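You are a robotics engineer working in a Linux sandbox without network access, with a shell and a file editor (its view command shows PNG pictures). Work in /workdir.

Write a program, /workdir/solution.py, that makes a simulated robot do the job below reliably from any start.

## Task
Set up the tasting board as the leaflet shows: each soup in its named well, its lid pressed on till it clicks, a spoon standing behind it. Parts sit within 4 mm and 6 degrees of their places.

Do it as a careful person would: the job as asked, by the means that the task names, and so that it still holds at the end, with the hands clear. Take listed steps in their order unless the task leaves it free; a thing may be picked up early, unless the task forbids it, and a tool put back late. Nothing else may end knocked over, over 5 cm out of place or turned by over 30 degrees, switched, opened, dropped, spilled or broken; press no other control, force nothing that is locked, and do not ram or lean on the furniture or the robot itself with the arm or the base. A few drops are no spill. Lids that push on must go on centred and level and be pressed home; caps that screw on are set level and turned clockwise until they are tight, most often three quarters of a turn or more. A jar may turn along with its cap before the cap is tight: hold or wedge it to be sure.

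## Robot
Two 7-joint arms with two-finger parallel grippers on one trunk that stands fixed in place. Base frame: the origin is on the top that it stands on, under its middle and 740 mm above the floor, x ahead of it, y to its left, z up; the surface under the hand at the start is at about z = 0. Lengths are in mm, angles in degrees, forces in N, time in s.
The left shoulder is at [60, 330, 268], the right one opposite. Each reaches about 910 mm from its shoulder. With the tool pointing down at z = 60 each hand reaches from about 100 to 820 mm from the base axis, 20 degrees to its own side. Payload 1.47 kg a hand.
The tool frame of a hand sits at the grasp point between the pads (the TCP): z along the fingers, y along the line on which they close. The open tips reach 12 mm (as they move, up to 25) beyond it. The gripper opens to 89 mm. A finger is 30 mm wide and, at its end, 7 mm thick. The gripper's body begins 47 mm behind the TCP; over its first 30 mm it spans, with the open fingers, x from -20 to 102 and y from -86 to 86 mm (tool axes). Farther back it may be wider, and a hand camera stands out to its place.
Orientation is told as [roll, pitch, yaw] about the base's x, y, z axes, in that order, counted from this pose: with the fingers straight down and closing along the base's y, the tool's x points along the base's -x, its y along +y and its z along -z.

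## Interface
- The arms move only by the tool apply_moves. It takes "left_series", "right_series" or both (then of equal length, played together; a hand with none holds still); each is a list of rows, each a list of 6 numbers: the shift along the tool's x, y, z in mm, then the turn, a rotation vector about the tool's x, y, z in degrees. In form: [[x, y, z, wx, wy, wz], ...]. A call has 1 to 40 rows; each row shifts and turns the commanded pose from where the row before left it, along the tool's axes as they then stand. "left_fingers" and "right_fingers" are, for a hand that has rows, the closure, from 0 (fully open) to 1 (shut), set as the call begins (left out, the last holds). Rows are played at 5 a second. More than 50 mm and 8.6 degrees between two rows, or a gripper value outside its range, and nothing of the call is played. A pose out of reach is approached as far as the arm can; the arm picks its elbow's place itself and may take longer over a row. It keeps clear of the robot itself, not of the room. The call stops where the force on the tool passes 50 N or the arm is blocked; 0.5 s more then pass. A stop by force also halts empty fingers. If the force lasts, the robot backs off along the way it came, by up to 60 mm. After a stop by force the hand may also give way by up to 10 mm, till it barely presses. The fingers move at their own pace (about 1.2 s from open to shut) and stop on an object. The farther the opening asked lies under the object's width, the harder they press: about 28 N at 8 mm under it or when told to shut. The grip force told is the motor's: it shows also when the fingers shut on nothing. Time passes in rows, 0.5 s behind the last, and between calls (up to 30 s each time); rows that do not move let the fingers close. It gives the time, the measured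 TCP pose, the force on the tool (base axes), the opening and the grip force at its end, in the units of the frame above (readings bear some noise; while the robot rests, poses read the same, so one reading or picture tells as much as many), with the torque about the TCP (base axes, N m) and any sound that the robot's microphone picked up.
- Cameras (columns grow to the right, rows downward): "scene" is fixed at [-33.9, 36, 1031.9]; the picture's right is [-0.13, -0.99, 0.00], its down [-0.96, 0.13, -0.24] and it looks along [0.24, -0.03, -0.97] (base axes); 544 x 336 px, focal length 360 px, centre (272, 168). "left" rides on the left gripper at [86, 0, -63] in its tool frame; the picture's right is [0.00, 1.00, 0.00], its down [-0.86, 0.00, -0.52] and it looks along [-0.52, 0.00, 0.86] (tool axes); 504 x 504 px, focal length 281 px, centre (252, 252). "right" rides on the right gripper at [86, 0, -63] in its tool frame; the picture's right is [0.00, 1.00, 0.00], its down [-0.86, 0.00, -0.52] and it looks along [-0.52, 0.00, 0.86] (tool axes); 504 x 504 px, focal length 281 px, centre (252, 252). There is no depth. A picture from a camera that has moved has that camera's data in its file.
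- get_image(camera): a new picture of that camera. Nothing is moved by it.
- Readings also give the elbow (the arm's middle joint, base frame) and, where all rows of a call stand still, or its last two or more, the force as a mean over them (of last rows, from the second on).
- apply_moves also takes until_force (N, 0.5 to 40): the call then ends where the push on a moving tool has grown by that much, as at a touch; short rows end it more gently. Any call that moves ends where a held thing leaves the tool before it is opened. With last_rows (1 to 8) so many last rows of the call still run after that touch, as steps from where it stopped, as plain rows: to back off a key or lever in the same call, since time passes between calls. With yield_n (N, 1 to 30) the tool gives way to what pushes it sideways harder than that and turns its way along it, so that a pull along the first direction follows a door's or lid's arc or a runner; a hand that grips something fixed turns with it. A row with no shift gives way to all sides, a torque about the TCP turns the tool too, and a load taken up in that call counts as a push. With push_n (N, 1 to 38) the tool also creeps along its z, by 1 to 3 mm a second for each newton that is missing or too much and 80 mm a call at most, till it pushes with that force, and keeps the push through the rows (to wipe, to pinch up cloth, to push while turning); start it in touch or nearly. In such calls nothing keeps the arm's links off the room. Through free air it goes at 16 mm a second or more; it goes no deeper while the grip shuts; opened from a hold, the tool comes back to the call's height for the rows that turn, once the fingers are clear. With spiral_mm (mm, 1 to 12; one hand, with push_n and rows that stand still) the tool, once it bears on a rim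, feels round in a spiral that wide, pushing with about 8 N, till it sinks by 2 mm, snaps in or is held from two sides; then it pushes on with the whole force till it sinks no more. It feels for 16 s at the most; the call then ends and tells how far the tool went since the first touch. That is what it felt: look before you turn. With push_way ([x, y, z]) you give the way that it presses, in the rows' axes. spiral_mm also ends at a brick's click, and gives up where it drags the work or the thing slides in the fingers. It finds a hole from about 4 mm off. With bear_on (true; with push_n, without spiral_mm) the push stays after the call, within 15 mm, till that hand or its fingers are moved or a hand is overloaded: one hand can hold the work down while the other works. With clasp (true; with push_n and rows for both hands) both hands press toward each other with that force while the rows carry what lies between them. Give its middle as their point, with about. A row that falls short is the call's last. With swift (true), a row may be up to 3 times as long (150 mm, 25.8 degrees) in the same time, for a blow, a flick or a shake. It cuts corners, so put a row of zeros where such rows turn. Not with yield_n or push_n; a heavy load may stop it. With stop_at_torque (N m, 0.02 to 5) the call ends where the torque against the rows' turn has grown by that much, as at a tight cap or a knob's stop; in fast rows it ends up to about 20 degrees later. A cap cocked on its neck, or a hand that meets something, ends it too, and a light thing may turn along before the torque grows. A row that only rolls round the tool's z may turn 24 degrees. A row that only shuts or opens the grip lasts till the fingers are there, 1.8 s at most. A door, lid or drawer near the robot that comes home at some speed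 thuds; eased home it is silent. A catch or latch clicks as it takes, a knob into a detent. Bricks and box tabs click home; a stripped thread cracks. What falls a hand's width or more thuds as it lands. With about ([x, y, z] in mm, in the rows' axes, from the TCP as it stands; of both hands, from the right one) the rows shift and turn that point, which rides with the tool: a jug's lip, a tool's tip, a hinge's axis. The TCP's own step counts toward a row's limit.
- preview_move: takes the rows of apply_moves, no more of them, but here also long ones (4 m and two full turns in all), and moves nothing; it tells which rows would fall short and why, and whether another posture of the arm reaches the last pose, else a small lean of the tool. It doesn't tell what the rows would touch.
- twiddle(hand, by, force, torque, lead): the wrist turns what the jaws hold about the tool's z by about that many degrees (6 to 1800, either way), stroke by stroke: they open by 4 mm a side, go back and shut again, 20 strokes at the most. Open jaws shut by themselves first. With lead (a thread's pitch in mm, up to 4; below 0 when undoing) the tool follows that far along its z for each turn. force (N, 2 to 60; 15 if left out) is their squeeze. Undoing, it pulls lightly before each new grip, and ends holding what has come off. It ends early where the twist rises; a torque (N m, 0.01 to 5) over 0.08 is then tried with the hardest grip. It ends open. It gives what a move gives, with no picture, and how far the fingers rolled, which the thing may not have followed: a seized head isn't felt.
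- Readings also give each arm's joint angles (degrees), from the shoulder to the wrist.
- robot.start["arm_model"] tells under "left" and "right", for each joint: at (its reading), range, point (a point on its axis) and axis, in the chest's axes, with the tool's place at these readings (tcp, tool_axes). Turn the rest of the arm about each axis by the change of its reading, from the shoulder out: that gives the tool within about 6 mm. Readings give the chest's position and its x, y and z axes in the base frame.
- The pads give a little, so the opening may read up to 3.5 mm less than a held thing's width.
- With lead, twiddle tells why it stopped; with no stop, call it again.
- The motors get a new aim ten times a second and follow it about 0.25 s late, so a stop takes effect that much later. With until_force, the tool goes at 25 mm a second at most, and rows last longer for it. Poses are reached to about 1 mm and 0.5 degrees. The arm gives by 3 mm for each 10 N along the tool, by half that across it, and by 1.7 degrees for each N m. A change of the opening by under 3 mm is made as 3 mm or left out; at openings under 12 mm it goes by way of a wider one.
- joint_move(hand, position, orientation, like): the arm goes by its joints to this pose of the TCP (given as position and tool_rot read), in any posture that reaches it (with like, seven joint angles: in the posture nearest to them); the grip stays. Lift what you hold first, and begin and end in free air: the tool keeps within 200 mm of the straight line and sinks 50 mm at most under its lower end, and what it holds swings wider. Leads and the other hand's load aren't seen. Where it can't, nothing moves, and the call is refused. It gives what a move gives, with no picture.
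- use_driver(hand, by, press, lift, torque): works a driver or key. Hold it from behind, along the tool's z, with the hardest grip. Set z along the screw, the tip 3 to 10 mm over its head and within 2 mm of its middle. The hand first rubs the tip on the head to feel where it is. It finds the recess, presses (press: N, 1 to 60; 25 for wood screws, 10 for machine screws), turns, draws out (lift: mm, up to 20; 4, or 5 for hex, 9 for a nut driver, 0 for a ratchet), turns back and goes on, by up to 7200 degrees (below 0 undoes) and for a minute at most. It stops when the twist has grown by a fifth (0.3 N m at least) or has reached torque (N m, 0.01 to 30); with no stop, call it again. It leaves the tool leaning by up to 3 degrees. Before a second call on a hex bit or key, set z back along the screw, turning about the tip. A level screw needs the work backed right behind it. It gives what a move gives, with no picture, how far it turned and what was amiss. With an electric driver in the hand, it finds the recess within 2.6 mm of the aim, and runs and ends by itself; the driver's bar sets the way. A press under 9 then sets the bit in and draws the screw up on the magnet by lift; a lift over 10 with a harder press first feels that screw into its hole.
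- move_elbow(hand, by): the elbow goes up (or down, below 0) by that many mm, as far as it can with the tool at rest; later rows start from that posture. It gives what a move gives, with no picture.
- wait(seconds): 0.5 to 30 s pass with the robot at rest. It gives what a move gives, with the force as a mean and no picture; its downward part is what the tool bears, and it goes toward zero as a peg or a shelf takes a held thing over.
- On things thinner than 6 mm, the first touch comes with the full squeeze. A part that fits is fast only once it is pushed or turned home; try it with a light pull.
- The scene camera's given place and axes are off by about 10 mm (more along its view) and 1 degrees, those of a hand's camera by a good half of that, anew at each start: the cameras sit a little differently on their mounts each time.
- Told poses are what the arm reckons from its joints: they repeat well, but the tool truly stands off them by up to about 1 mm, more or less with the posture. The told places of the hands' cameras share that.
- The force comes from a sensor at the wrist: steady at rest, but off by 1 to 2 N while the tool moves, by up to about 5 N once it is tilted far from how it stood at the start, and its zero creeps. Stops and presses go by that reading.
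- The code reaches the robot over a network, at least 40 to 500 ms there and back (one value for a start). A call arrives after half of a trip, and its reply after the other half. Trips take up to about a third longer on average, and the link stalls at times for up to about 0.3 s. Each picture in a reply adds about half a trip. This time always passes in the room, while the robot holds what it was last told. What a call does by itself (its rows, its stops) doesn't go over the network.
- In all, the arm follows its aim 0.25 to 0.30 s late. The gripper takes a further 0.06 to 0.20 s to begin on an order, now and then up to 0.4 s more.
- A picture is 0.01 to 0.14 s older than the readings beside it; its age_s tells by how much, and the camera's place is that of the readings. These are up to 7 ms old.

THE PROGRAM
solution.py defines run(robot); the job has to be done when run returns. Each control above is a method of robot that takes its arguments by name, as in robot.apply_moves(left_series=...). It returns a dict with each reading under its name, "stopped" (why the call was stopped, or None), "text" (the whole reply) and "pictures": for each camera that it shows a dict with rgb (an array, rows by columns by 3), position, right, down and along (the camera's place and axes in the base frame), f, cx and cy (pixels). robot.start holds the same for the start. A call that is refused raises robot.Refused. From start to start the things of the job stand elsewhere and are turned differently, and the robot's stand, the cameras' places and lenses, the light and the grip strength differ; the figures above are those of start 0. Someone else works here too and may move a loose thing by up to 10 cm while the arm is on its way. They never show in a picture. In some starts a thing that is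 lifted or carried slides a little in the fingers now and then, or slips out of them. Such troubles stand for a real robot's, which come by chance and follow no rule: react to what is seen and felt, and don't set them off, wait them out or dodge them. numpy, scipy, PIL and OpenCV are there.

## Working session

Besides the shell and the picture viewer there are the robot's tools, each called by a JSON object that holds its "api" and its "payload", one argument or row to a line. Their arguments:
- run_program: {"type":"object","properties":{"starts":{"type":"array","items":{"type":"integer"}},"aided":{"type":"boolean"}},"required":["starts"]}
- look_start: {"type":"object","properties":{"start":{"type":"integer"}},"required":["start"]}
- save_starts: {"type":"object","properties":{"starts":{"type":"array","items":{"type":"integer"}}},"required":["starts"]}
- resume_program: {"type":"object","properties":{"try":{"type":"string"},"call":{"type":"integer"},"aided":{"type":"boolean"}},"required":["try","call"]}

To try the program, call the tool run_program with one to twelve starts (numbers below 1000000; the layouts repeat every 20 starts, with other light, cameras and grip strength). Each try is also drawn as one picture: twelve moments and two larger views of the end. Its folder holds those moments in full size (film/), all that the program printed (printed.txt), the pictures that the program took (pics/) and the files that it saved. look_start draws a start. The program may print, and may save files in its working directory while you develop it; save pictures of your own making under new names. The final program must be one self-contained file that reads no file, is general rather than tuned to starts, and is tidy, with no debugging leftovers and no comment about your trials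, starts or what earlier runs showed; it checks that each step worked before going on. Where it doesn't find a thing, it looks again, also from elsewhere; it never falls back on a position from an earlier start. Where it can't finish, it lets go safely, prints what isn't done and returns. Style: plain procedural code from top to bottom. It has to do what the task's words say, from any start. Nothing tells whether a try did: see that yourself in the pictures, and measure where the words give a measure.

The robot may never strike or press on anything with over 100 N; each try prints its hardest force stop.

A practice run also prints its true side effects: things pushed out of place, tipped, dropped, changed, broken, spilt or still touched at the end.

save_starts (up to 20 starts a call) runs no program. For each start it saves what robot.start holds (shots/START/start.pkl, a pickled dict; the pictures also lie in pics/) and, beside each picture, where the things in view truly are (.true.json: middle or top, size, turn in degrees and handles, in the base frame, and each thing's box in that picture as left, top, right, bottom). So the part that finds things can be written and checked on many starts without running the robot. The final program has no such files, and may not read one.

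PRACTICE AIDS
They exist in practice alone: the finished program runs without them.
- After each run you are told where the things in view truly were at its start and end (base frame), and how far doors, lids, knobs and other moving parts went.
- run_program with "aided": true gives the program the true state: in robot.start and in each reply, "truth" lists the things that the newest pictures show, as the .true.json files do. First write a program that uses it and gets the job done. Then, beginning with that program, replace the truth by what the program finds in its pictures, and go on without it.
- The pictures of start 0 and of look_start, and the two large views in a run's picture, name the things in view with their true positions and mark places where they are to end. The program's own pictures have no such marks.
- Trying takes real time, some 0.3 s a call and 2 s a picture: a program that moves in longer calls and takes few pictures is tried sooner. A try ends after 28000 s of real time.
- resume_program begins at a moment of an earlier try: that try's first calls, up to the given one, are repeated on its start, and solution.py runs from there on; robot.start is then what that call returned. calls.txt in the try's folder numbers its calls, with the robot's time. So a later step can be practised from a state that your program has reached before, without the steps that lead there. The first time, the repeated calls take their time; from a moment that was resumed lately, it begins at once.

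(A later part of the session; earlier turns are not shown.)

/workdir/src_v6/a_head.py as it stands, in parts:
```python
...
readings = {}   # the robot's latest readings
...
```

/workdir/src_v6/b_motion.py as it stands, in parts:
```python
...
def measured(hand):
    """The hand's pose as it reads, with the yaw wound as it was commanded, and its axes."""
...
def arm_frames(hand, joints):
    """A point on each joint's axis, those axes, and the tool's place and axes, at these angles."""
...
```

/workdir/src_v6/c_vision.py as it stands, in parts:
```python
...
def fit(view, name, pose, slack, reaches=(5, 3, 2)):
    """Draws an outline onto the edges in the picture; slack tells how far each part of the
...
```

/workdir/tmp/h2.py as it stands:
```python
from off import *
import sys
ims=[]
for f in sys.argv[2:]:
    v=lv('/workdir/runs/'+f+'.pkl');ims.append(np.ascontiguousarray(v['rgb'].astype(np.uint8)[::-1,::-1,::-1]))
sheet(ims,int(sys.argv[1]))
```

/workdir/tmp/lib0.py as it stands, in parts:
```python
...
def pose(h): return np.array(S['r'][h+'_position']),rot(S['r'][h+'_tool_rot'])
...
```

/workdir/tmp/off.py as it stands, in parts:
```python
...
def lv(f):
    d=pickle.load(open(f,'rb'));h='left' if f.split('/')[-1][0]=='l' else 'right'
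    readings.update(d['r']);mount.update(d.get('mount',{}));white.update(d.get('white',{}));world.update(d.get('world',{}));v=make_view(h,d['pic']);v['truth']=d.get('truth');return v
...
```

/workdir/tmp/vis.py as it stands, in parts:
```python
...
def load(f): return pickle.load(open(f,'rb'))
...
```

```bash
cd /workdir; sed -n '/== serve lid 40/,$p' runs/043_start52/log.txt | cut -c1-230 | sed -n '97,150p' | grep -v "^[0-9]* . apply {'[a-z]*_fingers': 0.0}"; cd tmp;  python3 h2.py 3 043_start52/r214 043_start52/r220 043_start52/r245; cp a.png b.png; grep -n "^==" ../runs/043_start52/log.txt | sed -n 18,45p | tr '\n' ' '
```

```text
266 r PIC split d[-0.5, 1.6, -120.8] z[9.0, 54.0] yaw-148.0 tilt0 | lid d[1.5, 8.6, -92.8] z[44.0, 76.0] yaw106.0 tilt11 | lid d[0.5, -0.4, -23.8] z[120.0, 138.0] yaw48.0 tilt0
   # held lid [ 0.1  0.2 -0.1] -0.02 0.72
   # mark [-3.1  1.7 -2.   0.   0. ] 0.35
== put_aside right
268 r apply  [169.2, 111.8, 161.2] [0.2, 0.0, -103.7] F [0.0, 0.0, -0.1] w 27.6 q [31, 3, 46, 126, -3, 52, 2] t 438.7 ['heard: thud', 'stopped in row 15 (right hand): the held thing left the tool; the commanded pose is now the mea
269 r apply {'right_fingers': 0.33} [169.3, 111.8, 161.3] [0.2, 0.0, -103.7] F [0.1, 0.0, -0.3] w 58.8 q [31, 3, 46, 126, -3, 52, 2] t 440.0 
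270 r apply {'right_fingers': 0.34} [169.3, 111.8, 161.3] [0.2, 0.0, -103.7] F [0.4, 0.1, -0.3] w 58.8 q [31, 3, 46, 126, -3, 52, 2] t 440.9 
271 r apply  [169.0, 112.0, 179.9] [0.2, 0.0, -103.7] F [-0.5, 0.4, -0.6] w 58.8 q [31, 1, 46, 125, -1, 55, 0] t 441.7 
== hunt lid 40
273 r PIC 
   # BOARD [-1.6  1.8  0.   0.   0. ] 0.99
275 r PIC 
277 r PIC 
279 r PIC 
281 r PIC 
   # located [265.9  85.7  12.3 177.3 -62.1] 1.02
283 r PIC lid d[2.0, -1.0, -126.4] z[0.0, 18.0] yaw104.0 tilt180
285 r PIC lid d[1.5, -0.7, -125.5] z[0.0, 18.0] yaw104.0 tilt180
287 r PIC lid d[1.8, -0.8, -126.3] z[0.0, 18.0] yaw104.0 tilt180
289 r PIC lid d[1.9, -0.6, -126.3] z[0.0, 18.0] yaw104.0 tilt180
   # located [266.1  85.6  11.6 179.7 -77. ] 0.95
   # TRUE [(array([ 1.9, -0.6, -2.6]), 180)]
== lift_fallen lid 40
290 r apply  [270.3, 85.9, 260.7] [0.0, -0.1, 8.7] F [-0.4, -0.2, -0.2] w 88.9 q [17, -3, 46, 114, 2, 68, -127] t 484.2 
291 r joint  [349.3, -340.3, 330.3] [0.0, 0.0, -90.1] F [-0.4, 0.1, -0.3] w 88.9 q [-1, -37, -1, 133, 0, 84, -91] t 486.1 
   # fallen grip left [264.5  85.5  27.1 -30.    3. ] 150.06
293 l apply {'left_fingers': 0.18} [264.2, 84.0, 98.3] [0.0, -29.9, 3.2] F [-0.2, -1.2, -0.2] w 72.8 q [53, -21, 8, 166, -51, 31, -72] t 491.8 
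294 l apply  [264.7, 84.3, 58.3] [-0.1, -30.0, 3.2] F [-0.3, -1.0, -0.2] w 72.8 q [47, -11, 11, 164, -67, 26, -57] t 493.8 
295 l apply {'until_force': 3} [264.1, 84.9, 36.4] [-0.1, -30.0, 3.1] F [-0.2, -1.0, -0.6] w 72.8 q [46, -5, 12, 163, -77, 26, -47] t 495.5 
296 l apply {'until_force': 3} [264.6, 85.5, 26.3] [-0.1, -30.0, 3.2] F [-0.2, -1.0, -0.5] w 72.8 q [45, -2, 12, 162, -81, 26, -43] t 497.3 
297 l apply {'left_fingers': 0.46} [264.6, 85.4, 26.7] [0.0, -30.0, 3.1] F [-0.5, -0.9, 1.6] w 56.3 q [45, -2, 12, 162, -81, 26, -43] t 498.8 
298 l apply  [253.0, 89.6, 46.3] [-0.1, -30.0, 3.1] F [-0.3, -1.2, -0.6] w 56.3 q [47, -10, 13, 165, -70, 26, -52] t 500.4 
299 l apply  [253.2, 89.7, 87.9] [-0.1, -29.9, 3.2] F [-0.4, -1.1, -0.7] w 56.3 q [53, -21, 10, 168, -52, 30, -69] t 502.0 
== put_aside left
301 l apply  [309.9, 511.6, 115.0] [0.0, 70.0, 156.0] F [-0.3, -0.8, -1.0] w 56.3 q [4, -66, -102, 166, -2, 33, -107] t 510.6 
302 l apply {'until_force': 3} [308.9, 513.4, 32.4] [0.0, 70.0, 156.0] F [-0.3, -0.8, -1.0] w 56.3 q [17, -69, -121, 160, -7, 26, -117] t 514.6 
303 l apply {'until_force': 3} [309.6, 512.8, 29.5] [-0.1, 69.9, 156.0] F [-0.6, -0.1, 0.1] w 56.3 q [18, -70, -122, 160, -7, 26, -118] t 515.8 ['TOUCH']
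304 l apply {'left_fingers': 0.12} [309.6, 512.8, 29.5] [-0.2, 69.9, 155.9] F [-0.2, -0.9, -0.9] w 78.4 q [18, -70, -122, 160, -7, 26, -118] t 517.0 
305 l apply {'left_fingers': 0.12} [309.7, 512.7, 29.5] [-0.2, 69.9, 155.9] F [-0.2, -0.8, -1.0] w 78.4 q [18, -70, -122, 160, -7, 26, -118] t 517.9 
306 l apply  [309.3, 512.7, 179.9] [-0.2, 69.8, 155.9] F [-0.2, -1.0, -1.1] w 78.4 q [-5, -68, -86, 167, 1, 40, -97] t 520.1 
== hunt lid 40
308 l PIC 
   # BOARD [-0.3 -0.   0.   0.   0. ] 0.98
167:== leave_cup left 40 172:== serve cup -40 173:== fetch cup -40 184:== deliver left cup -40 194:== leave_cup left -40 199:== serve cup -120 200:== fetch cup -120 212:== deliver left cup -120 222:== leave_cup left -120 227:== serve lid 120 228:== fetch lid 120 241:== deliver right lid 120 251:== press_lid right 262:== serve lid 40 263:== fetch lid 40 268:== fetch lid 40 281:== deliver right lid 40 291:== press_lid right 298:== hunt lid 40 321:== fetch lid 40 329:== fetch lid 40 340:== deliver right lid 40 361:== put_aside right 366:== hunt lid 40 389:== lift_fallen lid 40 400:== put_aside left 407:== hunt lid 40 430:== lift_fallen lid 40 
```

View /workdir/tmp/b.png

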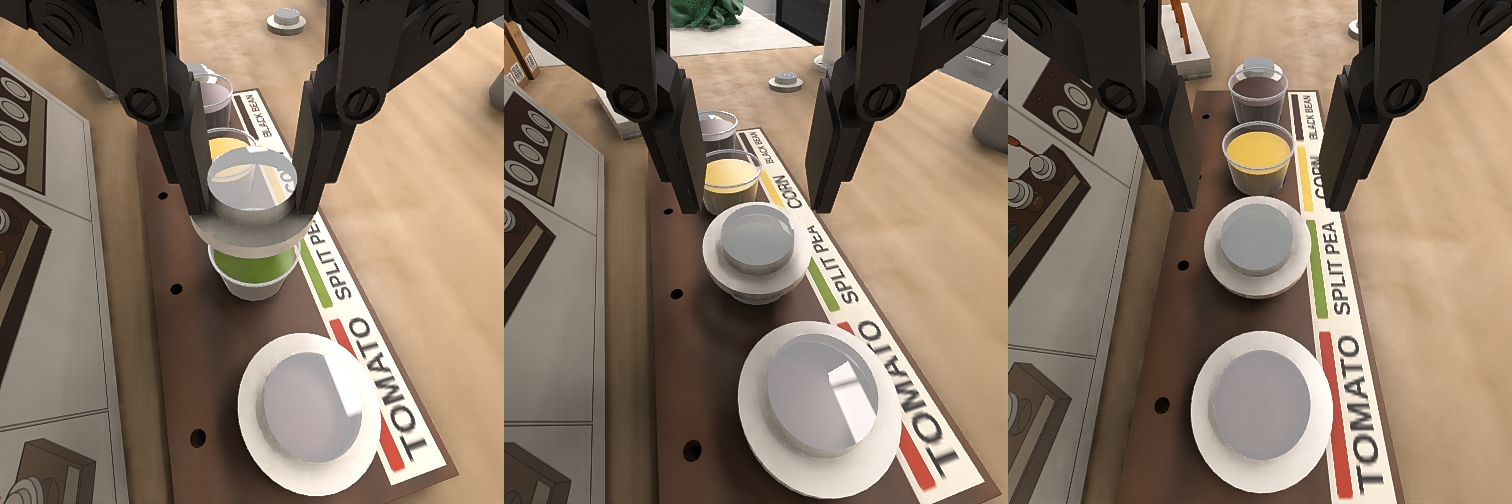

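```bash
cd /workdir/tmp; cat > hl1.py <<'E'
from off import *
import re,sys
kind=sys.argv[1]
out=[]
for r in sorted(glob.glob('/workdir/runs/03[0-9]_start*')+glob.glob('/workdir/runs/04*_start*')):
    try: L=open(r+'/log.txt').read().split('\n')
    except Exception: continue
    for i,l in enumerate(L):
        if l.startswith('   # held '+kind):
            m=re.match(r'(\d+) ([lr]) PIC',L[i-1])
            if not m: continue
            f=f'{r}/{m[2]}{int(m[1]):03d}.pkl'
            try: d=pickle.load(open(f,'rb'))
            except Exception: continue
            h='left' if m[2]=='l' else 'right'
            p=np.array(d['r'][h+'_position'])
            T=[t for t in d['truth'] or [] if ('lid' in t['name'] if kind=='lid' else 'soup' in t['name']) and np.linalg.norm(np.array(t['centre'])-p)<56]
            if not T: continue
            t=min(T,key=lambda t:np.linalg.norm(np.array(t['centre'])-p))
            out.append((f,h,np.array(t['centre'])-p,t['tilt'],d['r'][h+'_tool_rot'][1],l,d['r'][h+'_gripper_width']))
pickle.dump(out,open(f'held_{kind}.pkl','wb'))
print(len(out))
for f,h,dv,tilt,pitch,l,w in out:
    nums=[float(x) for x in re.findall(r'-?\d+\.?\d*',l)]
    if dv[2]<-27 or tilt>2 or nums[2]>5 or abs(nums[3])>2 or nums[4]<0.5: print(f[14:],dv,tilt,pitch,w,l[9:])
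E
python3 hl1.py lid
```

```text
465
030_start1/r167.pkl [  0.3   1.1 -27.8] 1 0.4 36.4  lid [0.  0.  6.9] 0.5 0.81
030_start2/r210.pkl [ -0.7   1.7 -31.1] 1 0.3 35.6  lid [-1.  -0.7  9.7] 0.37 0.89
030_start5/r116.pkl [ -0.1   0.2 -24. ] 0 0.1 37.2  lid [-4.8 -0.1 12.7] 12.04 0.76
030_start5/r151.pkl [ -0.1   1.5 -26.4] 6 0.3 36.8  lid [ 2.5 -0.4  2.1] -7.04 0.81
030_start5/r228.pkl [ -1.3  -4.3 -27.4] 0 -18.1 36.0  lid [ 0.3 -0.3  3.4] 1.08 0.59
030_start7/r2033.pkl [  0.1   0.5 -30.6] 1 0.1 35.6  lid [-0.  -1.4  8.4] 0.03 0.89
030_start7/r2038.pkl [  0.2   0.2 -31.1] 1 0.1 35.6  lid [-0.6  0.  -0. ] 0.07 0.87
030_start7/r2043.pkl [  0.2   0.6 -30.9] 1 0.1 35.6  lid [ 0.2 -0.   0.1] 0.01 0.87
030_start7/r2048.pkl [  0.1   0.6 -31. ] 1 0.1 35.6  lid [-0.   0.1 -0.1] 0.02 0.87
030_start7/r2161.pkl [  0.2  -0.3 -27.1] 0 0.0 36.4  lid [0.2 0.1 2.5] 0.14 0.91
030_start7/r2449.pkl [  0.5   0.9 -28.3] 0 0.1 36.0  lid [-0.6 -0.2  3.8] -0.0 0.89
030_start7/r2454.pkl [  0.6   0.9 -29.2] 0 0.1 36.0  lid [0.3 0.2 0.3] 0.03 0.91
030_start7/r2459.pkl [ -0.3   0.2 -28.6] 0 0.1 36.0  lid [-0.2  0.1 -0. ] 0.09 0.89
030_start7/r2499.pkl [  0.6   0.1 -28.5] 0 0.0 36.4  lid [-0.1 -1.   6.3] -0.07 0.89
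030_start7/r2504.pkl [ -0.3  -0.6 -29.2] 0 0.1 36.4  lid [-0.8 -0.4 -0.2] 0.13 0.87
030_start7/r2509.pkl [ -0.1   0.3 -28.7] 0 0.0 36.4  lid [0.3 0.1 0.5] 0.14 0.89
030_start7/r3453.pkl [  0.1   0.9 -28.6] 0 -0.1 36.0  lid [-0.1  0.   4.1] -0.16 0.91
036_start11/r197.pkl [ -1.1  -4.  -27.8] 0 -17.9 36.5  lid [-0.8  0.1  3.4] 0.88 0.67
036_start12/r202.pkl [ -2.   -4.4 -28.4] 0 -18.2 36.4  lid [-0.4 -0.1  2.6] 0.34 0.71
036_start7/r112.pkl [  1.    1.9 -30.1] 0 0.1 35.6  lid [ 0.5 -1.   8.5] 0.37 0.78
036_start8/r171.pkl [  0.2   0.7 -24.7] 0 -0.2 36.7  lid [ 1.1 -1.1 -1.4] -3.41 0.72
036_start8/r198.pkl [  0.1   1.4 -27.7] 0 0.3 36.3  lid [ 0.4 -0.6  6.2] 0.18 0.88
036_start8/r223.pkl [  0.1   0.2 -30.8] 0 -5.8 35.9  lid [ 0.7 -1.1  7.1] 0.22 0.85
037_start0/r174.pkl [ -1.2  -3.5 -27.4] 0 -18.1 36.4  lid [-0.   0.   1.9] -0.24 0.77
037_start0/r201.pkl [ -1.1  -4.4 -27.5] 0 -17.8 36.4  lid [-0.7  0.5  3.7] 0.84 0.71
037_start10/r212.pkl [ -1.3  -4.3 -27.7] 3 -18.1 36.4  lid [ 0.5 -0.8  3.2] 3.46 0.73
037_start16/r188.pkl [ -0.7  -1.4 -26.7] 0 -12.2 36.8  lid [ 0.2 -0.6  0. ] -2.25 0.64
037_start18/r192.pkl [ -0.2  -1.  -31.8] 0 -0.1 35.6  lid [-0.6  0.1  8.6] 0.08 0.82
037_start18/r215.pkl [ -1.1  -2.3 -27.3] 0 -12.1 36.3  lid [0.7 0.4 2.8] 0.58 0.82
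037_start19/r220.pkl [ -1.   -2.2 -27.4] 0 -12.0 36.7  lid [-0.3 -1.3  2.7] -0.46 0.8
038_start0/r205.pkl [  1.1  -3.3 -27. ] 6 -0.1 36.7  lid [-4.2  0.2  3. ] 2.92 0.5
038_start0/r210.pkl [  2.1  -5.3 -27. ] 6 -2.9 36.7  lid [-1.7  0.3  2.4] -2.34 0.53
038_start0/r215.pkl [  1.9  -4.1 -26.6] 5 -0.5 36.7  lid [-0.1  0.1 -0.3] -0.74 0.55
038_start0/r243.pkl [ -1.   -4.2 -27.2] 0 -18.2 36.4  lid [-0.8  0.6  3.4] 0.08 0.87
038_start0/r270.pkl [ -0.9  -3.5 -27.7] 0 -18.0 36.4  lid [-0.5  0.6  2.9] 0.53 0.71
038_start14/r139.pkl [  0.3   1.  -24. ] 0 -0.2 36.8  lid [-4.1 -0.8 11.9] 11.83 0.78
038_start15/r196.pkl [ -1.4  -4.5 -27.6] 0 -17.8 36.3  lid [ 0.5 -0.5  3.1] -0.24 0.62
038_start17/r138.pkl [  0.6  -1.4 -27.4] 0 -11.9 36.4  lid [-0.6 -0.4  2.7] 0.18 0.93
038_start17/r165.pkl [ -0.9  -2.9 -28. ] 0 -17.8 36.4  lid [-0.6  0.1  3. ] 0.52 0.82
038_start17/r192.pkl [ -0.7  -3.6 -27.2] 0 -17.9 36.4  lid [-0.7  0.5  3.8] 0.44 0.76
038_start3/r195.pkl [ -2.9  -3.6 -28.4] 0 -17.9 36.4  lid [-1.1  0.6  2.4] 0.27 0.77
038_start6/r191.pkl [ -1.5  -3.5 -27.1] 0 -17.8 36.4  lid [ 0.3 -0.2  3. ] 0.93 0.73
040_start30/r206.pkl [ -1.3  -4.  -27.5] 0 -18.1 36.5  lid [-1.7  0.8  2.4] 0.69 0.65
040_start31/r186.pkl [ -0.4  -4.  -28.1] 0 -17.9 36.3  lid [ 0.9 -1.1  2.1] -0.6 0.53
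040_start36/r117.pkl [  4.4  -4.3 -52.1] 28 -0.1 36.0  lid [ 0.9 -0.4 15.4] -7.65 0.27
040_start36/r239.pkl [ -0.7  -2.5 -27.4] 0 -12.1 36.9  lid [ 1.1 -1.5  2.4] 0.18 0.8
040_start37/r167.pkl [ -1.7  -4.8 -28. ] 0 -18.0 36.0  lid [ 0.8 -0.9  2.9] -0.45 0.55
040_start37/r194.pkl [ -1.4  -4.3 -27. ] 0 -17.8 36.4  lid [ 0.9 -0.9  2.5] -0.63 0.48
041_start35/r050.pkl [ -0.6   0.1 -28.8] 0 -0.1 36.3  lid [-0.4 -0.5  7.2] -0.11 0.75
041_start35/r126.pkl [ -0.5  -4.1 -27.7] 0 -17.9 36.3  lid [ 0.2 -0.9  2.9] 0.37 0.81
042_start35/r140.pkl [ -0.2  -0.4 -29.5] 0 0.0 35.9  lid [-0.4 -0.3  6.1] 0.31 0.91
042_start35/r168.pkl [  0.1  -1.2 -30.1] 1 -6.1 35.9  lid [ 0.9 -0.8  6.9] -0.83 0.76
042_start35/r195.pkl [ -1.7  -3.1 -28.3] 0 -18.0 36.3  lid [ 0.5 -0.8  2.6] -0.01 0.51
042_start39/r113.pkl [  0.4  -0.1 -28.9] 0 0.0 36.4  lid [-0.   0.4  6.4] -0.74 0.7
042_start40/r175.pkl [ -0.6  -4.4 -28.1] 0 -18.0 36.4  lid [ 0.4 -0.7  3.1] 0.17 0.89
042_start40/r202.pkl [ -1.   -5.  -27.8] 0 -17.9 36.4  lid [-0.  -0.7  3.4] 0.49 0.69
042_start41/r114.pkl [ -0.3   0.  -25.1] 0 -0.2 37.2  lid [ 0.7 -0.4 -0.3] -3.59 0.74
042_start41/r193.pkl [ -1.2  -2.7 -27.8] 0 -12.0 36.5  lid [-0.4 -0.7  3.8] -0.24 0.82
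042_start43/r232.pkl [ -2.1  -5.8 -28.4] 0 -17.9 36.5  lid [-0.3  0.4  3.6] -0.17 0.68
042_start44/r290.pkl [  0.   -2.2 -26.4] 0 -12.0 36.5  lid [-0.1 -0.7 -0.2] -2.11 0.8
043_start45/r113.pkl [  0.7   1.7 -29.9] 0 0.2 36.1  lid [-0.3  0.7  8.4] 0.03 0.74
043_start45/r191.pkl [ -0.8  -4.2 -27.9] 0 -18.1 36.4  lid [-0.7  0.9  2.6] -0.47 0.93
043_start46/r307.pkl [ -1.4  -6.  -28.5] 0 -18.1 36.3  lid [ 0.3 -0.4  2.9] -0.24 0.8
043_start50/r208.pkl [ -0.6  -4.  -28.3] 1 -17.9 36.5  lid [ 0.2 -0.2  3.5] 1.43 0.59
043_start51/r187.pkl [ -1.5  -6.1 -27.8] 0 -18.0 36.4  lid [-0.4  0.2  4.4] 0.79 0.62
043_start52/r214.pkl [  1.1   0.4 -23.3] 0 -0.1 36.8  lid [-4.  -1.  13.6] 11.05 0.76
043_start52/r508.pkl [ -0.8  -3.9 -28. ] 0 -17.8 36.4  lid [ 0.6 -1.3  2.3] 0.53 0.78
043_start54/r168.pkl [ -0.7  -2.1 -27.3] 0 -12.0 36.7  lid [-0.7  0.8  2. ] 0.04 0.78
```

```bash
cd /workdir/tmp; cat > hl2.py <<'E'
from off import *
out=pickle.load(open('held_lid.pkl','rb'))
import re
for f,h,dv,tilt,pitch,l,w in out:
    nums=[float(x) for x in re.findall(r'-?\d+\.?\d*',l)]
    if abs(pitch)<1 and (nums[2]>7 or abs(nums[3])>2.5 or tilt>2):
        v=lv(f);pose,axes=measured(h)
        exp=np.r_[pose[:3]+axes@[0,0,25.5],0,pose[4]]
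        print(f[14:],dv,tilt)
        for down in (0,4,8,12):
            t,s=fit(v,'held lid',exp+[0,0,-down,0,0],(3,2,3,5,0),(7,4,3,2))
            print('     ',down,((t[:3]-exp[:3])@axes).round(1),round(t[3],1),round(s,2),end='')
        print()
E
python3 hl2.py; python3 hl1.py cup | cut -c1-130 | awk 'NR<45'
```

```text
030_start2/r210.pkl [ -0.7   1.7 -31.1] 1
      0 [-0.  -0.8 -2. ] -1.4 0.41      4 [-1.  -0.7  8.4] 0.4 0.89      8 [-1.  -0.7  8.4] 0.4 0.89      12 [-1.  -0.7  8.5] 0.4 0.89
030_start5/r116.pkl [ -0.1   0.2 -24. ] 0
      0 [-0.2 -0.4  1.4] -0.1 0.76      4 [-0.2 -0.4  1.4] -0.1 0.76      8 [-2.7 -0.7 12.7] 4.7 0.35      12 [-2.2 -0.4 12.2] 5.5 0.33
030_start5/r151.pkl [ -0.1   1.5 -26.4] 6
      0 [ 2.3 -0.4  2.3] -7.1 0.81      4 [ 2.3 -0.4  2.4] -7.0 0.81      8 [ 2.2 -0.4  2.5] -7.0 0.81      12 [ 2.2 -0.4  2.5] -7.0 0.81
030_start7/r2033.pkl [  0.1   0.5 -30.6] 1
      0 [ 0.7 -1.4  6.6] -1.6 0.56      4 [-0.  -1.4  8.3] 0.0 0.89      8 [-0.  -1.4  8.3] 0.0 0.89      12 [-0.  -1.4  8.3] 0.0 0.89
036_start7/r112.pkl [  1.    1.9 -30.1] 0
      0 [ 1.6 -0.6  0.5] -2.7 0.22      4 [ 0.6 -1.   8.1] 0.4 0.78      8 [ 0.6 -1.   8.1] 0.4 0.78      12 [ 0.6 -1.   8.1] 0.4 0.78
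036_start8/r171.pkl [  0.2   0.7 -24.7] 0
      0 [ 0.4 -1.1 -0.9] -3.4 0.72      4 [-1.1 -1.   2.3] -0.3 0.67      8 [-7.2  0.3 16.1] 8.1 0.51      12 [-1.1 -2.  12.2] 1.4 0.38
037_start18/r192.pkl [ -0.2  -1.  -31.8] 0
      0 [3.5 0.4 0.8] -7.1 0.63      4 [2.  0.3 3.7] -5.1 0.66      8 [-0.6  0.1  9.4] 0.1 0.82      12 [-0.6  0.1  9.5] 0.1 0.82
038_start0/r205.pkl [  1.1  -3.3 -27. ] 6
      0 [-3.6  0.2  2.1] 3.0 0.5      4 [-0.7  1.3  2. ] -6.6 0.36      8 [-1.7  0.1 12.4] 5.4 0.33      12 [-1.8  0.1 12.5] 5.5 0.31
038_start0/r215.pkl [  1.9  -4.1 -26.6] 5
      0 [-4.7  0.3  3.3] 0.3 0.48      4 [1.  1.7 0.5] -5.4 0.41      8 [-1.   0.5 10.7] 7.4 0.29      12 [ 0.1  0.6 10.2] 3.9 0.27
038_start14/r139.pkl [  0.3   1.  -24. ] 0
      0 [ 0.6 -0.8  0.5] -1.2 0.77      4 [ 0.1 -0.7  1.7] -0.2 0.67      8 [-5.8 -0.7 15.9] 4.3 0.41      12 [-1.4 -1.6 11.8] 6.6 0.29
040_start36/r117.pkl [  4.4  -4.3 -52.1] 28
      0 [-1.  -1.8 -1.4] -5.1 0.2      4 [-3.6  1.3  7.1] 2.4 0.22      8 [ 1.1 -3.1 12.2] 9.6 0.2      12 [ 3.6 -1.1 12. ] 1.0 0.23
041_start35/r050.pkl [ -0.6   0.1 -28.8] 0
      0 [ 0.6 -0.5  4.5] -1.9 0.74      4 [ 0.7 -0.5  4.4] -2.0 0.74      8 [-0.2 -0.5  6.4] -0.1 0.75      12 [-4.1 -0.9 17.2] 10.7 0.71
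042_start41/r114.pkl [ -0.3   0.  -25.1] 0
      0 [ 1.3 -0.4 -1.4] -3.7 0.72      4 [-0.3 -0.4  2.6] -0.2 0.7      8 [-4.4 -0.7 13.5] 9.7 0.59      12 [-4.3 -0.7 14.2] 4.8 0.43
043_start45/r113.pkl [  0.7   1.7 -29.9] 0
      0 [1.6 0.5 5.4] -1.8 0.7      4 [0.6 0.7 7.8] -0.1 0.78      8 [0.5 0.7 8. ] 0.1 0.74      12 [0.5 0.7 8.1] 0.2 0.74
043_start52/r214.pkl [  1.1   0.4 -23.3] 0
      0 [ 0.5 -1.   1.2] -0.5 0.72      4 [ 0.4 -1.   1.3] -0.4 0.7      8 [-3.8 -1.  12.6] 11.0 0.76      12 [-4.1 -0.5 14.7] 1.3 0.39
278
030_start7/l092.pkl [  1.8   1.1 -23.8] 3 0.1 49.6  cup [ 2.3 -2.3  8.1] -1.7 0.49
031_start15/l288.pkl [ -0.1   3.2 -32.2] 1 0.0 50.4  cup [-2.4  0.4  9.3] -1.01 0.76
036_start2/l141.pkl [ -0.9   0.5 -23.2] 0 -32.0 49.9  cup [-1.   0.8  2.6] 5.06 0.61
036_start7/l038.pkl [ -0.6  -2.5 -23.7] 6 -24.1 49.6  cup [2.3 3.4 1.1] -2.4 0.54
037_start18/l090.pkl [  1.9  -1.1 -24.6] 4 0.0 49.3  cup [ 0.6 -2.6  2.1] -0.85 0.63
040_start35/l130.pkl [ -1.5  -0.3 -38.4] 4 -0.1 50.0  cup [-0.3 -0.7 15.7] 2.88 0.55
040_start35/l135.pkl [ -0.5   2.5 -38.2] 3 -3.0 50.0  cup [-0.7  0.3 -0.2] -0.01 0.55
040_start35/l140.pkl [ -0.6   2.6 -38.4] 3 -3.1 50.0  cup [ 0.1 -0.1  0.3] -0.01 0.53
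040_start35/l145.pkl [ -0.7   2.5 -38.5] 3 -3.1 50.0  cup [-0.1 -0.1  0.1] -0.12 0.55
040_start35/l288.pkl [  1.8   0.9 -24.1] 3 -0.1 49.6  cup [ 0.4 -1.8  1.1] -0.3 0.66
040_start35/l293.pkl [  1.2   1.6 -24.8] 3 -0.1 49.6  cup [-0.9  0.2  0.1] 0.24 0.64
040_start35/l298.pkl [  1.8   0.5 -24.4] 3 -0.1 49.6  cup [ 0.5 -0.4 -0. ] -0.26 0.64
040_start35/l693.pkl [ -0.3   1.7 -39.3] 2 0.2 50.0  cup [-0.3  0.6 16.1] 0.46 0.66
040_start35/l698.pkl [ -0.6   1.6 -39.2] 2 0.2 50.0  cup [ 0.2 -0.6  0.2] 0.27 0.65
040_start35/l703.pkl [ -1.3   1.2 -39. ] 4 0.2 49.6  cup [ 0.2  2.4 -0.4] 0.23 0.53
040_start35/l708.pkl [ -1.3   1.5 -38.8] 4 0.2 49.6  cup [0.1 0.2 0.1] -0.03 0.5
040_start35/l813.pkl [ -0.4   1.4 -24.2] 3 -0.2 49.6  cup [0.2 1.9 0.8] -0.41 0.64
040_start36/l061.pkl [  0.1  -0.5 -23.5] 0 -15.9 50.0  cup [ 0.6  1.  -0.1] 2.1 0.69
040_start36/l079.pkl [  0.1   0.9 -24.8] 3 0.1 49.6  cup [ 0.4 -1.9  2.4] -0.5 0.61
042_start39/l075.pkl [ -1.    0.1 -28.8] 2 -7.8 50.4  cup [-0.4  1.3  6.2] 0.29 0.75
042_start42/l081.pkl [  1.8  -0.4 -23.8] 5 -32.1 50.2  cup [-0.5 -0.8  2.4] 0.26 0.45
```

```bash
cd /workdir; grep -B5 -A1 "leant on" runs/043_start52/log.txt | cut -c1-270 | head -32; echo; grep -h "# seat" runs/03[6-9]*/log.txt runs/04*/log.txt | tr -d '[]' | awk '{z=$5; if (z<-3.5 && z>-7) print}' | sort | uniq -c | head; grep -l "leant on" runs/03[6-9]*/log.txt runs/04*/log.txt
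```

```text
== lift_fallen lid 40
   # fallen grip left [446.8 522.4  23.4  70.  179.8] -108.22
392 l apply {'left_fingers': 0.18} [445.7, 522.6, 92.7] [-0.3, 70.2, 179.4] F [-0.4, -1.3, -1.2] w 72.8 q [42, -87, -114, 144, -169, 8, 64] t 711.8 
393 l apply  [445.7, 523.1, 53.3] [-0.3, 70.1, 179.4] F [-0.6, -1.3, -1.5] w 72.8 q [40, -96, -122, 141, -164, 8, 46] t 713.8 
394 l apply {'until_force': 3} [446.8, 522.5, 31.5] [-0.3, 70.1, 179.4] F [-0.6, -1.2, -1.3] w 72.8 q [39, -100, -125, 139, -164, 8, 41] t 715.4 
395 l apply {'until_force': 3} [446.8, 522.9, 25.1] [-1.0, 70.4, 178.7] F [-0.4, -1.2, -1.4] w 72.8 q [39, -102, -126, 138, -165, 8, 40] t 717.3 ['the left wrist leant on something, up to 30 N']
396 l apply {'left_fingers': 0.46} [447.0, 522.6, 25.1] [0.4, 70.3, 180.0] F [-0.5, -1.1, -0.1] w 56.3 q [39, -101, -126, 138, -164, 7, 40] t 719.2 ['the left wrist leant on something, up to 32 N', 'hardest press of base, trunk or arm so far: 31 N']
397 l apply  [449.3, 533.8, 41.2] [0.9, 70.1, -179.5] F [-0.5, -1.4, -1.2] w 56.3 q [41, -99, -123, 138, -160, 7, 41] t 720.9 ['the left wrist leant on something, up to 24 N', 'hardest press of base, trunk or arm so far: 31 N']
398 l apply  [449.4, 534.3, 83.6] [1.0, 70.1, -179.4] F [-0.6, -1.3, -1.4] w 56.3 q [40, -94, -118, 142, -155, 9, 42] t 722.5 ['hardest press of base, trunk or arm so far: 31 N']
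--
   # TRUE [(array([-1.1,  1.6, -2.7]), 180)]
== lift_fallen lid 40
458 l PREVIEW left hand would fall short: row 5, 6, 7 (row 5: the arm would meet the robot's body; short by 3.0 mm and 27.0 degrees; another posture of the arm reac
   # fallen grip left [376.1 510.9  23.4  70.  256.6] -108.41
460 l apply {'left_fingers': 0.18} [375.5, 512.6, 93.1] [0.1, 70.2, -103.1] F [-0.3, -1.3, -1.1] w 72.8 q [-101, -76, 117, 137, 169, -20, -61] t 857.2 ['hardest press of base, trunk or arm so far: 31 N']
461 l apply  [375.8, 513.9, 92.1] [2.0, 70.3, -101.1] F [-0.3, -1.2, -1.2] w 72.8 q [-101, -76, 117, 137, 169, -20, -60] t 858.4 ['the left forearm leant on something, up to 33 N', 'hardest press of base, trunk or arm so far: 31 N', 'stopped in row 3 (left hand): the ar
462 l apply  [375.9, 510.9, 92.1] [0.1, 70.0, -103.3] F [-0.3, -1.2, -1.3] w 72.8 q [-100, -76, 117, 137, 169, -20, -60] t 859.2 ['the left forearm leant on something, up to 8 N', 'hardest press of base, trunk or arm so far: 31 N']
463 l apply {'until_force': 3} [379.6, 514.0, 95.2] [6.0, 70.1, -97.1] F [-0.6, -1.2, -1.3] w 72.8 q [-101, -75, 118, 137, 165, -20, -55] t 860.4 ['the left forearm leant on something, up to 51 N', 'hardest press of base, trunk or arm so far: 51 N', 'stopped in row 3 (l
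464 l apply  [376.5, 512.5, 96.0] [0.8, 70.2, -102.2] F [-0.1, -1.1, -1.1] w 72.8 q [-101, -74, 118, 137, 164, -20, -56] t 861.2 ['the left forearm leant on something, up to 26 N', 'hardest press of base, trunk or arm so far: 51 N']
465 l apply  [375.2, 512.5, 96.4] [0.5, 70.2, -102.5] F [-0.3, -1.2, -1.2] w 72.8 q [-101, -74, 118, 138, 164, -21, -56] t 862.1 ['the left forearm leant on something, up to 27 N', 'hardest press of base, trunk or arm so far: 51 N']
466 l apply {'left_fingers': 0.18} [375.4, 512.4, 96.3] [0.3, 70.2, -102.8] F [-0.2, -1.2, -1.3] w 72.8 q [-101, -74, 118, 138, 164, -20, -56] t 862.9 ['the left forearm leant on something, up to 24 N', 'hardest press of base, trunk or arm so far: 51 N']
467 l apply {'left_fingers': 0.18} [375.3, 512.5, 96.3] [0.2, 70.2, -102.8] F [-0.2, -1.2, -1.4] w 72.8 q [-101, -74, 118, 138, 164, -20, -56] t 863.7 ['the left forearm leant on something, up to 23 N', 'hardest press of base, trunk or arm so far: 51 N']
468 l apply  [375.4, 509.9, 178.0] [-1.5, 69.9, -104.7] F [-0.3, -1.2, -1.2] w 72.8 q [-96, -59, 108, 142, 146, -27, -52] t 865.4 ['the left forearm leant on something, up to 23 N', 'hardest press of base, trunk or arm so far: 51 N']
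== hunt lid 40

      1    # seat  0.   0.  -6.  -0.2  0. 
      1    # seat  0.1 -0.2 -6.  -0.   0. 
runs/037_start0/log.txt
runs/043_start52/log.txt
```

```bash
cd /workdir/tmp; cat > fl1.py <<'E'
from off import *
import re
readings.update(pickle.load(open('/workdir/shots/0/start.pkl','rb')))
rows=[]
for r in sorted(glob.glob('/workdir/runs/03[0-9]_start*')+glob.glob('/workdir/runs/04*_start*')):
    try: L=open(r+'/log.txt').read().split('\n')
    except Exception: continue
    for l in L:
        m=re.match(r'(\d+) ([lr]) apply.* q (\[[^\]]*\])',l)
        if not m: continue
        h='left' if m[2]=='l' else 'right';q=np.array(eval(m[3]),float)
        points,axes,place,tool=arm_frames(h,q)
        fore=points[4]+axes[4]*(axes[4]@(points[3]-points[4]))
        z=np.r_[points[3:,2],fore[2]]
        if z.min()<135 or 'leant' in l: rows.append((z.min(),r[14:],m[1],h,z.round(),points[3:,:2].round().tolist(),re.findall(r'the \w+ \w+ leant on something, up to \d+',l)))
rows.sort(key=lambda r:r[0])
for r in rows[:28]: print(*r[1:])
print(len(rows)); 
for r in rows[28:]:
    if r[-1]: print(*r[1:])
E
python3 fl1.py | cut -c1-220
```

```text
043_start52 395 left [177.  54.  54.  76. 133.] [[-131.0, 540.0], [196.0, 573.0], [196.0, 573.0], [307.0, 524.0]] ['the left wrist leant on something, up to 30']
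043_start52 396 left [182.  55.  55.  77. 139.] [[-132.0, 541.0], [193.0, 575.0], [193.0, 575.0], [304.0, 525.0]] ['the left wrist leant on something, up to 32']
043_start52 401 left [187.  55.  55.  75. 147.] [[-126.0, 549.0], [197.0, 587.0], [197.0, 587.0], [309.0, 537.0]] []
043_start52 402 left [187.  55.  55.  75. 147.] [[-126.0, 549.0], [197.0, 587.0], [197.0, 587.0], [309.0, 537.0]] []
043_start52 400 left [188.  63.  63.  84. 148.] [[-125.0, 549.0], [201.0, 585.0], [201.0, 585.0], [311.0, 534.0]] []
043_start52 394 left [187.  64.  64.  84. 146.] [[-133.0, 542.0], [194.0, 576.0], [194.0, 576.0], [304.0, 525.0]] []
042_start44 132 right [409.  67.  67. 104. 390.] [[209.0, -114.0], [132.0, -88.0], [132.0, -88.0], [192.0, 14.0]] []
042_start44 133 right [409.  67.  67. 104. 390.] [[209.0, -114.0], [132.0, -88.0], [132.0, -88.0], [192.0, 14.0]] []
042_start44 134 right [409.  67.  67. 104. 390.] [[209.0, -114.0], [132.0, -88.0], [132.0, -88.0], [192.0, 14.0]] []
030_start7 273 right [339.  69.  69.  87. 305.] [[309.0, -183.0], [95.0, -118.0], [95.0, -118.0], [187.0, -38.0]] ['the right forearm leant on something, up to 51']
030_start7 274 right [339.  69.  69.  87. 305.] [[309.0, -183.0], [95.0, -118.0], [95.0, -118.0], [187.0, -38.0]] []
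030_start7 275 right [339.  69.  69.  87. 305.] [[309.0, -183.0], [95.0, -118.0], [95.0, -118.0], [187.0, -38.0]] []
043_start52 397 left [194.  71.  71.  94. 155.] [[-126.0, 550.0], [201.0, 585.0], [201.0, 585.0], [311.0, 534.0]] ['the left wrist leant on something, up to 24']
043_start52 399 left [194.  71.  71.  93. 155.] [[-126.0, 550.0], [201.0, 585.0], [201.0, 585.0], [311.0, 533.0]] []
031_start15 150 right [464. 173. 173.  72. 490.] [[10.0, -112.0], [59.0, 78.0], [59.0, 78.0], [115.0, 120.0]] []
031_start15 151 right [464. 173. 173.  72. 490.] [[10.0, -112.0], [59.0, 78.0], [59.0, 78.0], [115.0, 120.0]] []
031_start15 152 right [464. 173. 173.  72. 490.] [[10.0, -112.0], [59.0, 78.0], [59.0, 78.0], [115.0, 120.0]] []
043_start52 428 left [506. 180. 180.  76. 517.] [[140.0, 490.0], [247.0, 565.0], [247.0, 565.0], [312.0, 559.0]] []
043_start52 429 left [506. 180. 180.  76. 517.] [[140.0, 490.0], [247.0, 565.0], [247.0, 565.0], [312.0, 559.0]] []
043_start52 430 left [506. 180. 180.  76. 517.] [[140.0, 490.0], [247.0, 565.0], [247.0, 565.0], [312.0, 559.0]] []
043_start52 369 left [522. 182. 182.  76. 520.] [[211.0, 368.0], [281.0, 315.0], [281.0, 315.0], [326.0, 361.0]] []
043_start52 370 left [522. 182. 182.  76. 520.] [[211.0, 368.0], [281.0, 315.0], [281.0, 315.0], [326.0, 361.0]] []
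043_start52 371 left [522. 182. 182.  76. 520.] [[211.0, 368.0], [281.0, 315.0], [281.0, 315.0], [326.0, 361.0]] []
043_start52 336 left [457. 178. 178.  78. 462.] [[22.0, 557.0], [235.0, 580.0], [235.0, 580.0], [303.0, 559.0]] []
043_start52 337 left [457. 178. 178.  78. 462.] [[22.0, 557.0], [235.0, 580.0], [235.0, 580.0], [303.0, 559.0]] []
043_start52 338 left [457. 178. 178.  78. 462.] [[22.0, 557.0], [235.0, 580.0], [235.0, 580.0], [303.0, 559.0]] []
031_start15 149 right [468. 179. 179.  79. 495.] [[11.0, -115.0], [58.0, 79.0], [58.0, 79.0], [114.0, 124.0]] []
037_start0 783 left [328. 153. 153.  80. 361.] [[36.0, 40.0], [221.0, -202.0], [221.0, -202.0], [257.0, -295.0]] []
172
037_start0 751 left [533. 198. 198.  94. 538.] [[124.0, 449.0], [205.0, 511.0], [205.0, 511.0], [258.0, 472.0]] ['the left forearm leant on something, up to 15']
037_start0 750 left [533. 198. 198.  94. 538.] [[124.0, 448.0], [209.0, 509.0], [209.0, 509.0], [261.0, 468.0]] ['the left forearm leant on something, up to 18']
030_start4 74 right [337.  99.  99. 104. 296.] [[346.0, -375.0], [165.0, -191.0], [165.0, -191.0], [201.0, -73.0]] ['the right forearm leant on something, up to 23']
030_start4 75 right [337.  99.  99. 104. 296.] [[346.0, -375.0], [165.0, -191.0], [165.0, -191.0], [201.0, -73.0]] ['the right forearm leant on something, up to 5']
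043_start52 463 left [320. 137. 137. 144. 308.] [[161.0, 55.0], [383.0, 257.0], [383.0, 257.0], [346.0, 374.0]] ['the left forearm leant on something, up to 51']
043_start52 464 left [325. 140. 140. 145. 314.] [[161.0, 56.0], [383.0, 254.0], [383.0, 254.0], [348.0, 372.0]] ['the left forearm leant on something, up to 26']
043_start52 465 left [325. 140. 140. 148. 313.] [[161.0, 56.0], [379.0, 259.0], [379.0, 259.0], [340.0, 376.0]] ['the left forearm leant on something, up to 27']
043_start52 466 left [325. 140. 140. 146. 313.] [[161.0, 56.0], [379.0, 259.0], [379.0, 259.0], [342.0, 376.0]] ['the left forearm leant on something, up to 24']
043_start52 467 left [325. 140. 140. 146. 313.] [[161.0, 56.0], [379.0, 259.0], [379.0, 259.0], [342.0, 376.0]] ['the left forearm leant on something, up to 23']
043_start52 461 left [316. 140. 140. 142. 303.] [[161.0, 54.0], [385.0, 261.0], [385.0, 261.0], [344.0, 377.0]] ['the left forearm leant on something, up to 33']
043_start52 462 left [316. 140. 140. 142. 303.] [[157.0, 53.0], [383.0, 255.0], [383.0, 255.0], [344.0, 372.0]] ['the left forearm leant on something, up to 8']
030_start4 77 right [445. 207. 207. 233. 438.] [[276.0, -435.0], [191.0, -190.0], [191.0, -190.0], [204.0, -71.0]] ['the right forearm leant on something, up to 4']
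043_start52 468 left [405. 219. 219. 230. 413.] [[137.0, 77.0], [379.0, 251.0], [379.0, 251.0], [346.0, 369.0]] ['the left forearm leant on something, up to 23']
030_start2 57 left [449. 346. 346. 241. 512.] [[-38.0, 545.0], [147.0, 265.0], [147.0, 265.0], [174.0, 207.0]] ['the left forearm leant on something, up to 221']
031_start15 125 left [521. 313. 313. 241. 571.] [[-34.0, 456.0], [123.0, 221.0], [123.0, 221.0], [155.0, 126.0]] ['the left forearm leant on something, up to 40']
031_start15 122 left [521. 313. 313. 243. 571.] [[-34.0, 456.0], [123.0, 221.0], [123.0, 221.0], [154.0, 125.0]] ['the left forearm leant on something, up to 39']
031_start15 123 left [521. 313. 313. 243. 571.] [[-34.0, 456.0], [123.0, 221.0], [123.0, 221.0], [154.0, 125.0]] ['the left forearm leant on something, up to 41']
031_start15 124 left [521. 313. 313. 243. 571.] [[-34.0, 456.0], [123.0, 221.0], [123.0, 221.0], [154.0, 125.0]] ['the left forearm leant on something, up to 41']
031_start15 120 left [518. 315. 315. 248. 569.] [[-39.0, 458.0], [123.0, 222.0], [123.0, 222.0], [155.0, 124.0]] ['the left forearm leant on something, up to 52']
031_start15 121 left [518. 315. 315. 248. 570.] [[-36.0, 460.0], [123.0, 222.0], [123.0, 222.0], [153.0, 123.0]] ['the left forearm leant on something, up to 38']
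031_start15 119 left [518. 315. 315. 248. 569.] [[-39.0, 458.0], [123.0, 222.0], [123.0, 222.0], [156.0, 123.0]] ['the left forearm leant on something, up to 34']
031_start15 118 left [518. 315. 315. 249. 569.] [[-39.0, 458.0], [123.0, 222.0], [123.0, 222.0], [155.0, 122.0]] ['the left forearm leant on something, up to 65']
030_start2 59 left [440. 354. 354. 250. 504.] [[-32.0, 555.0], [149.0, 267.0], [149.0, 267.0], [175.0, 206.0]] ['the left forearm leant on something, up to 29']
030_start2 55 left [446. 358. 358. 253. 513.] [[-62.0, 535.0], [143.0, 264.0], [143.0, 264.0], [175.0, 208.0]] ['the left forearm leant on something, up to 278']
030_start2 60 left [445. 361. 361. 256. 512.] [[-45.0, 545.0], [147.0, 263.0], [147.0, 263.0], [175.0, 206.0]] ['the left forearm leant on something, up to 86']
```

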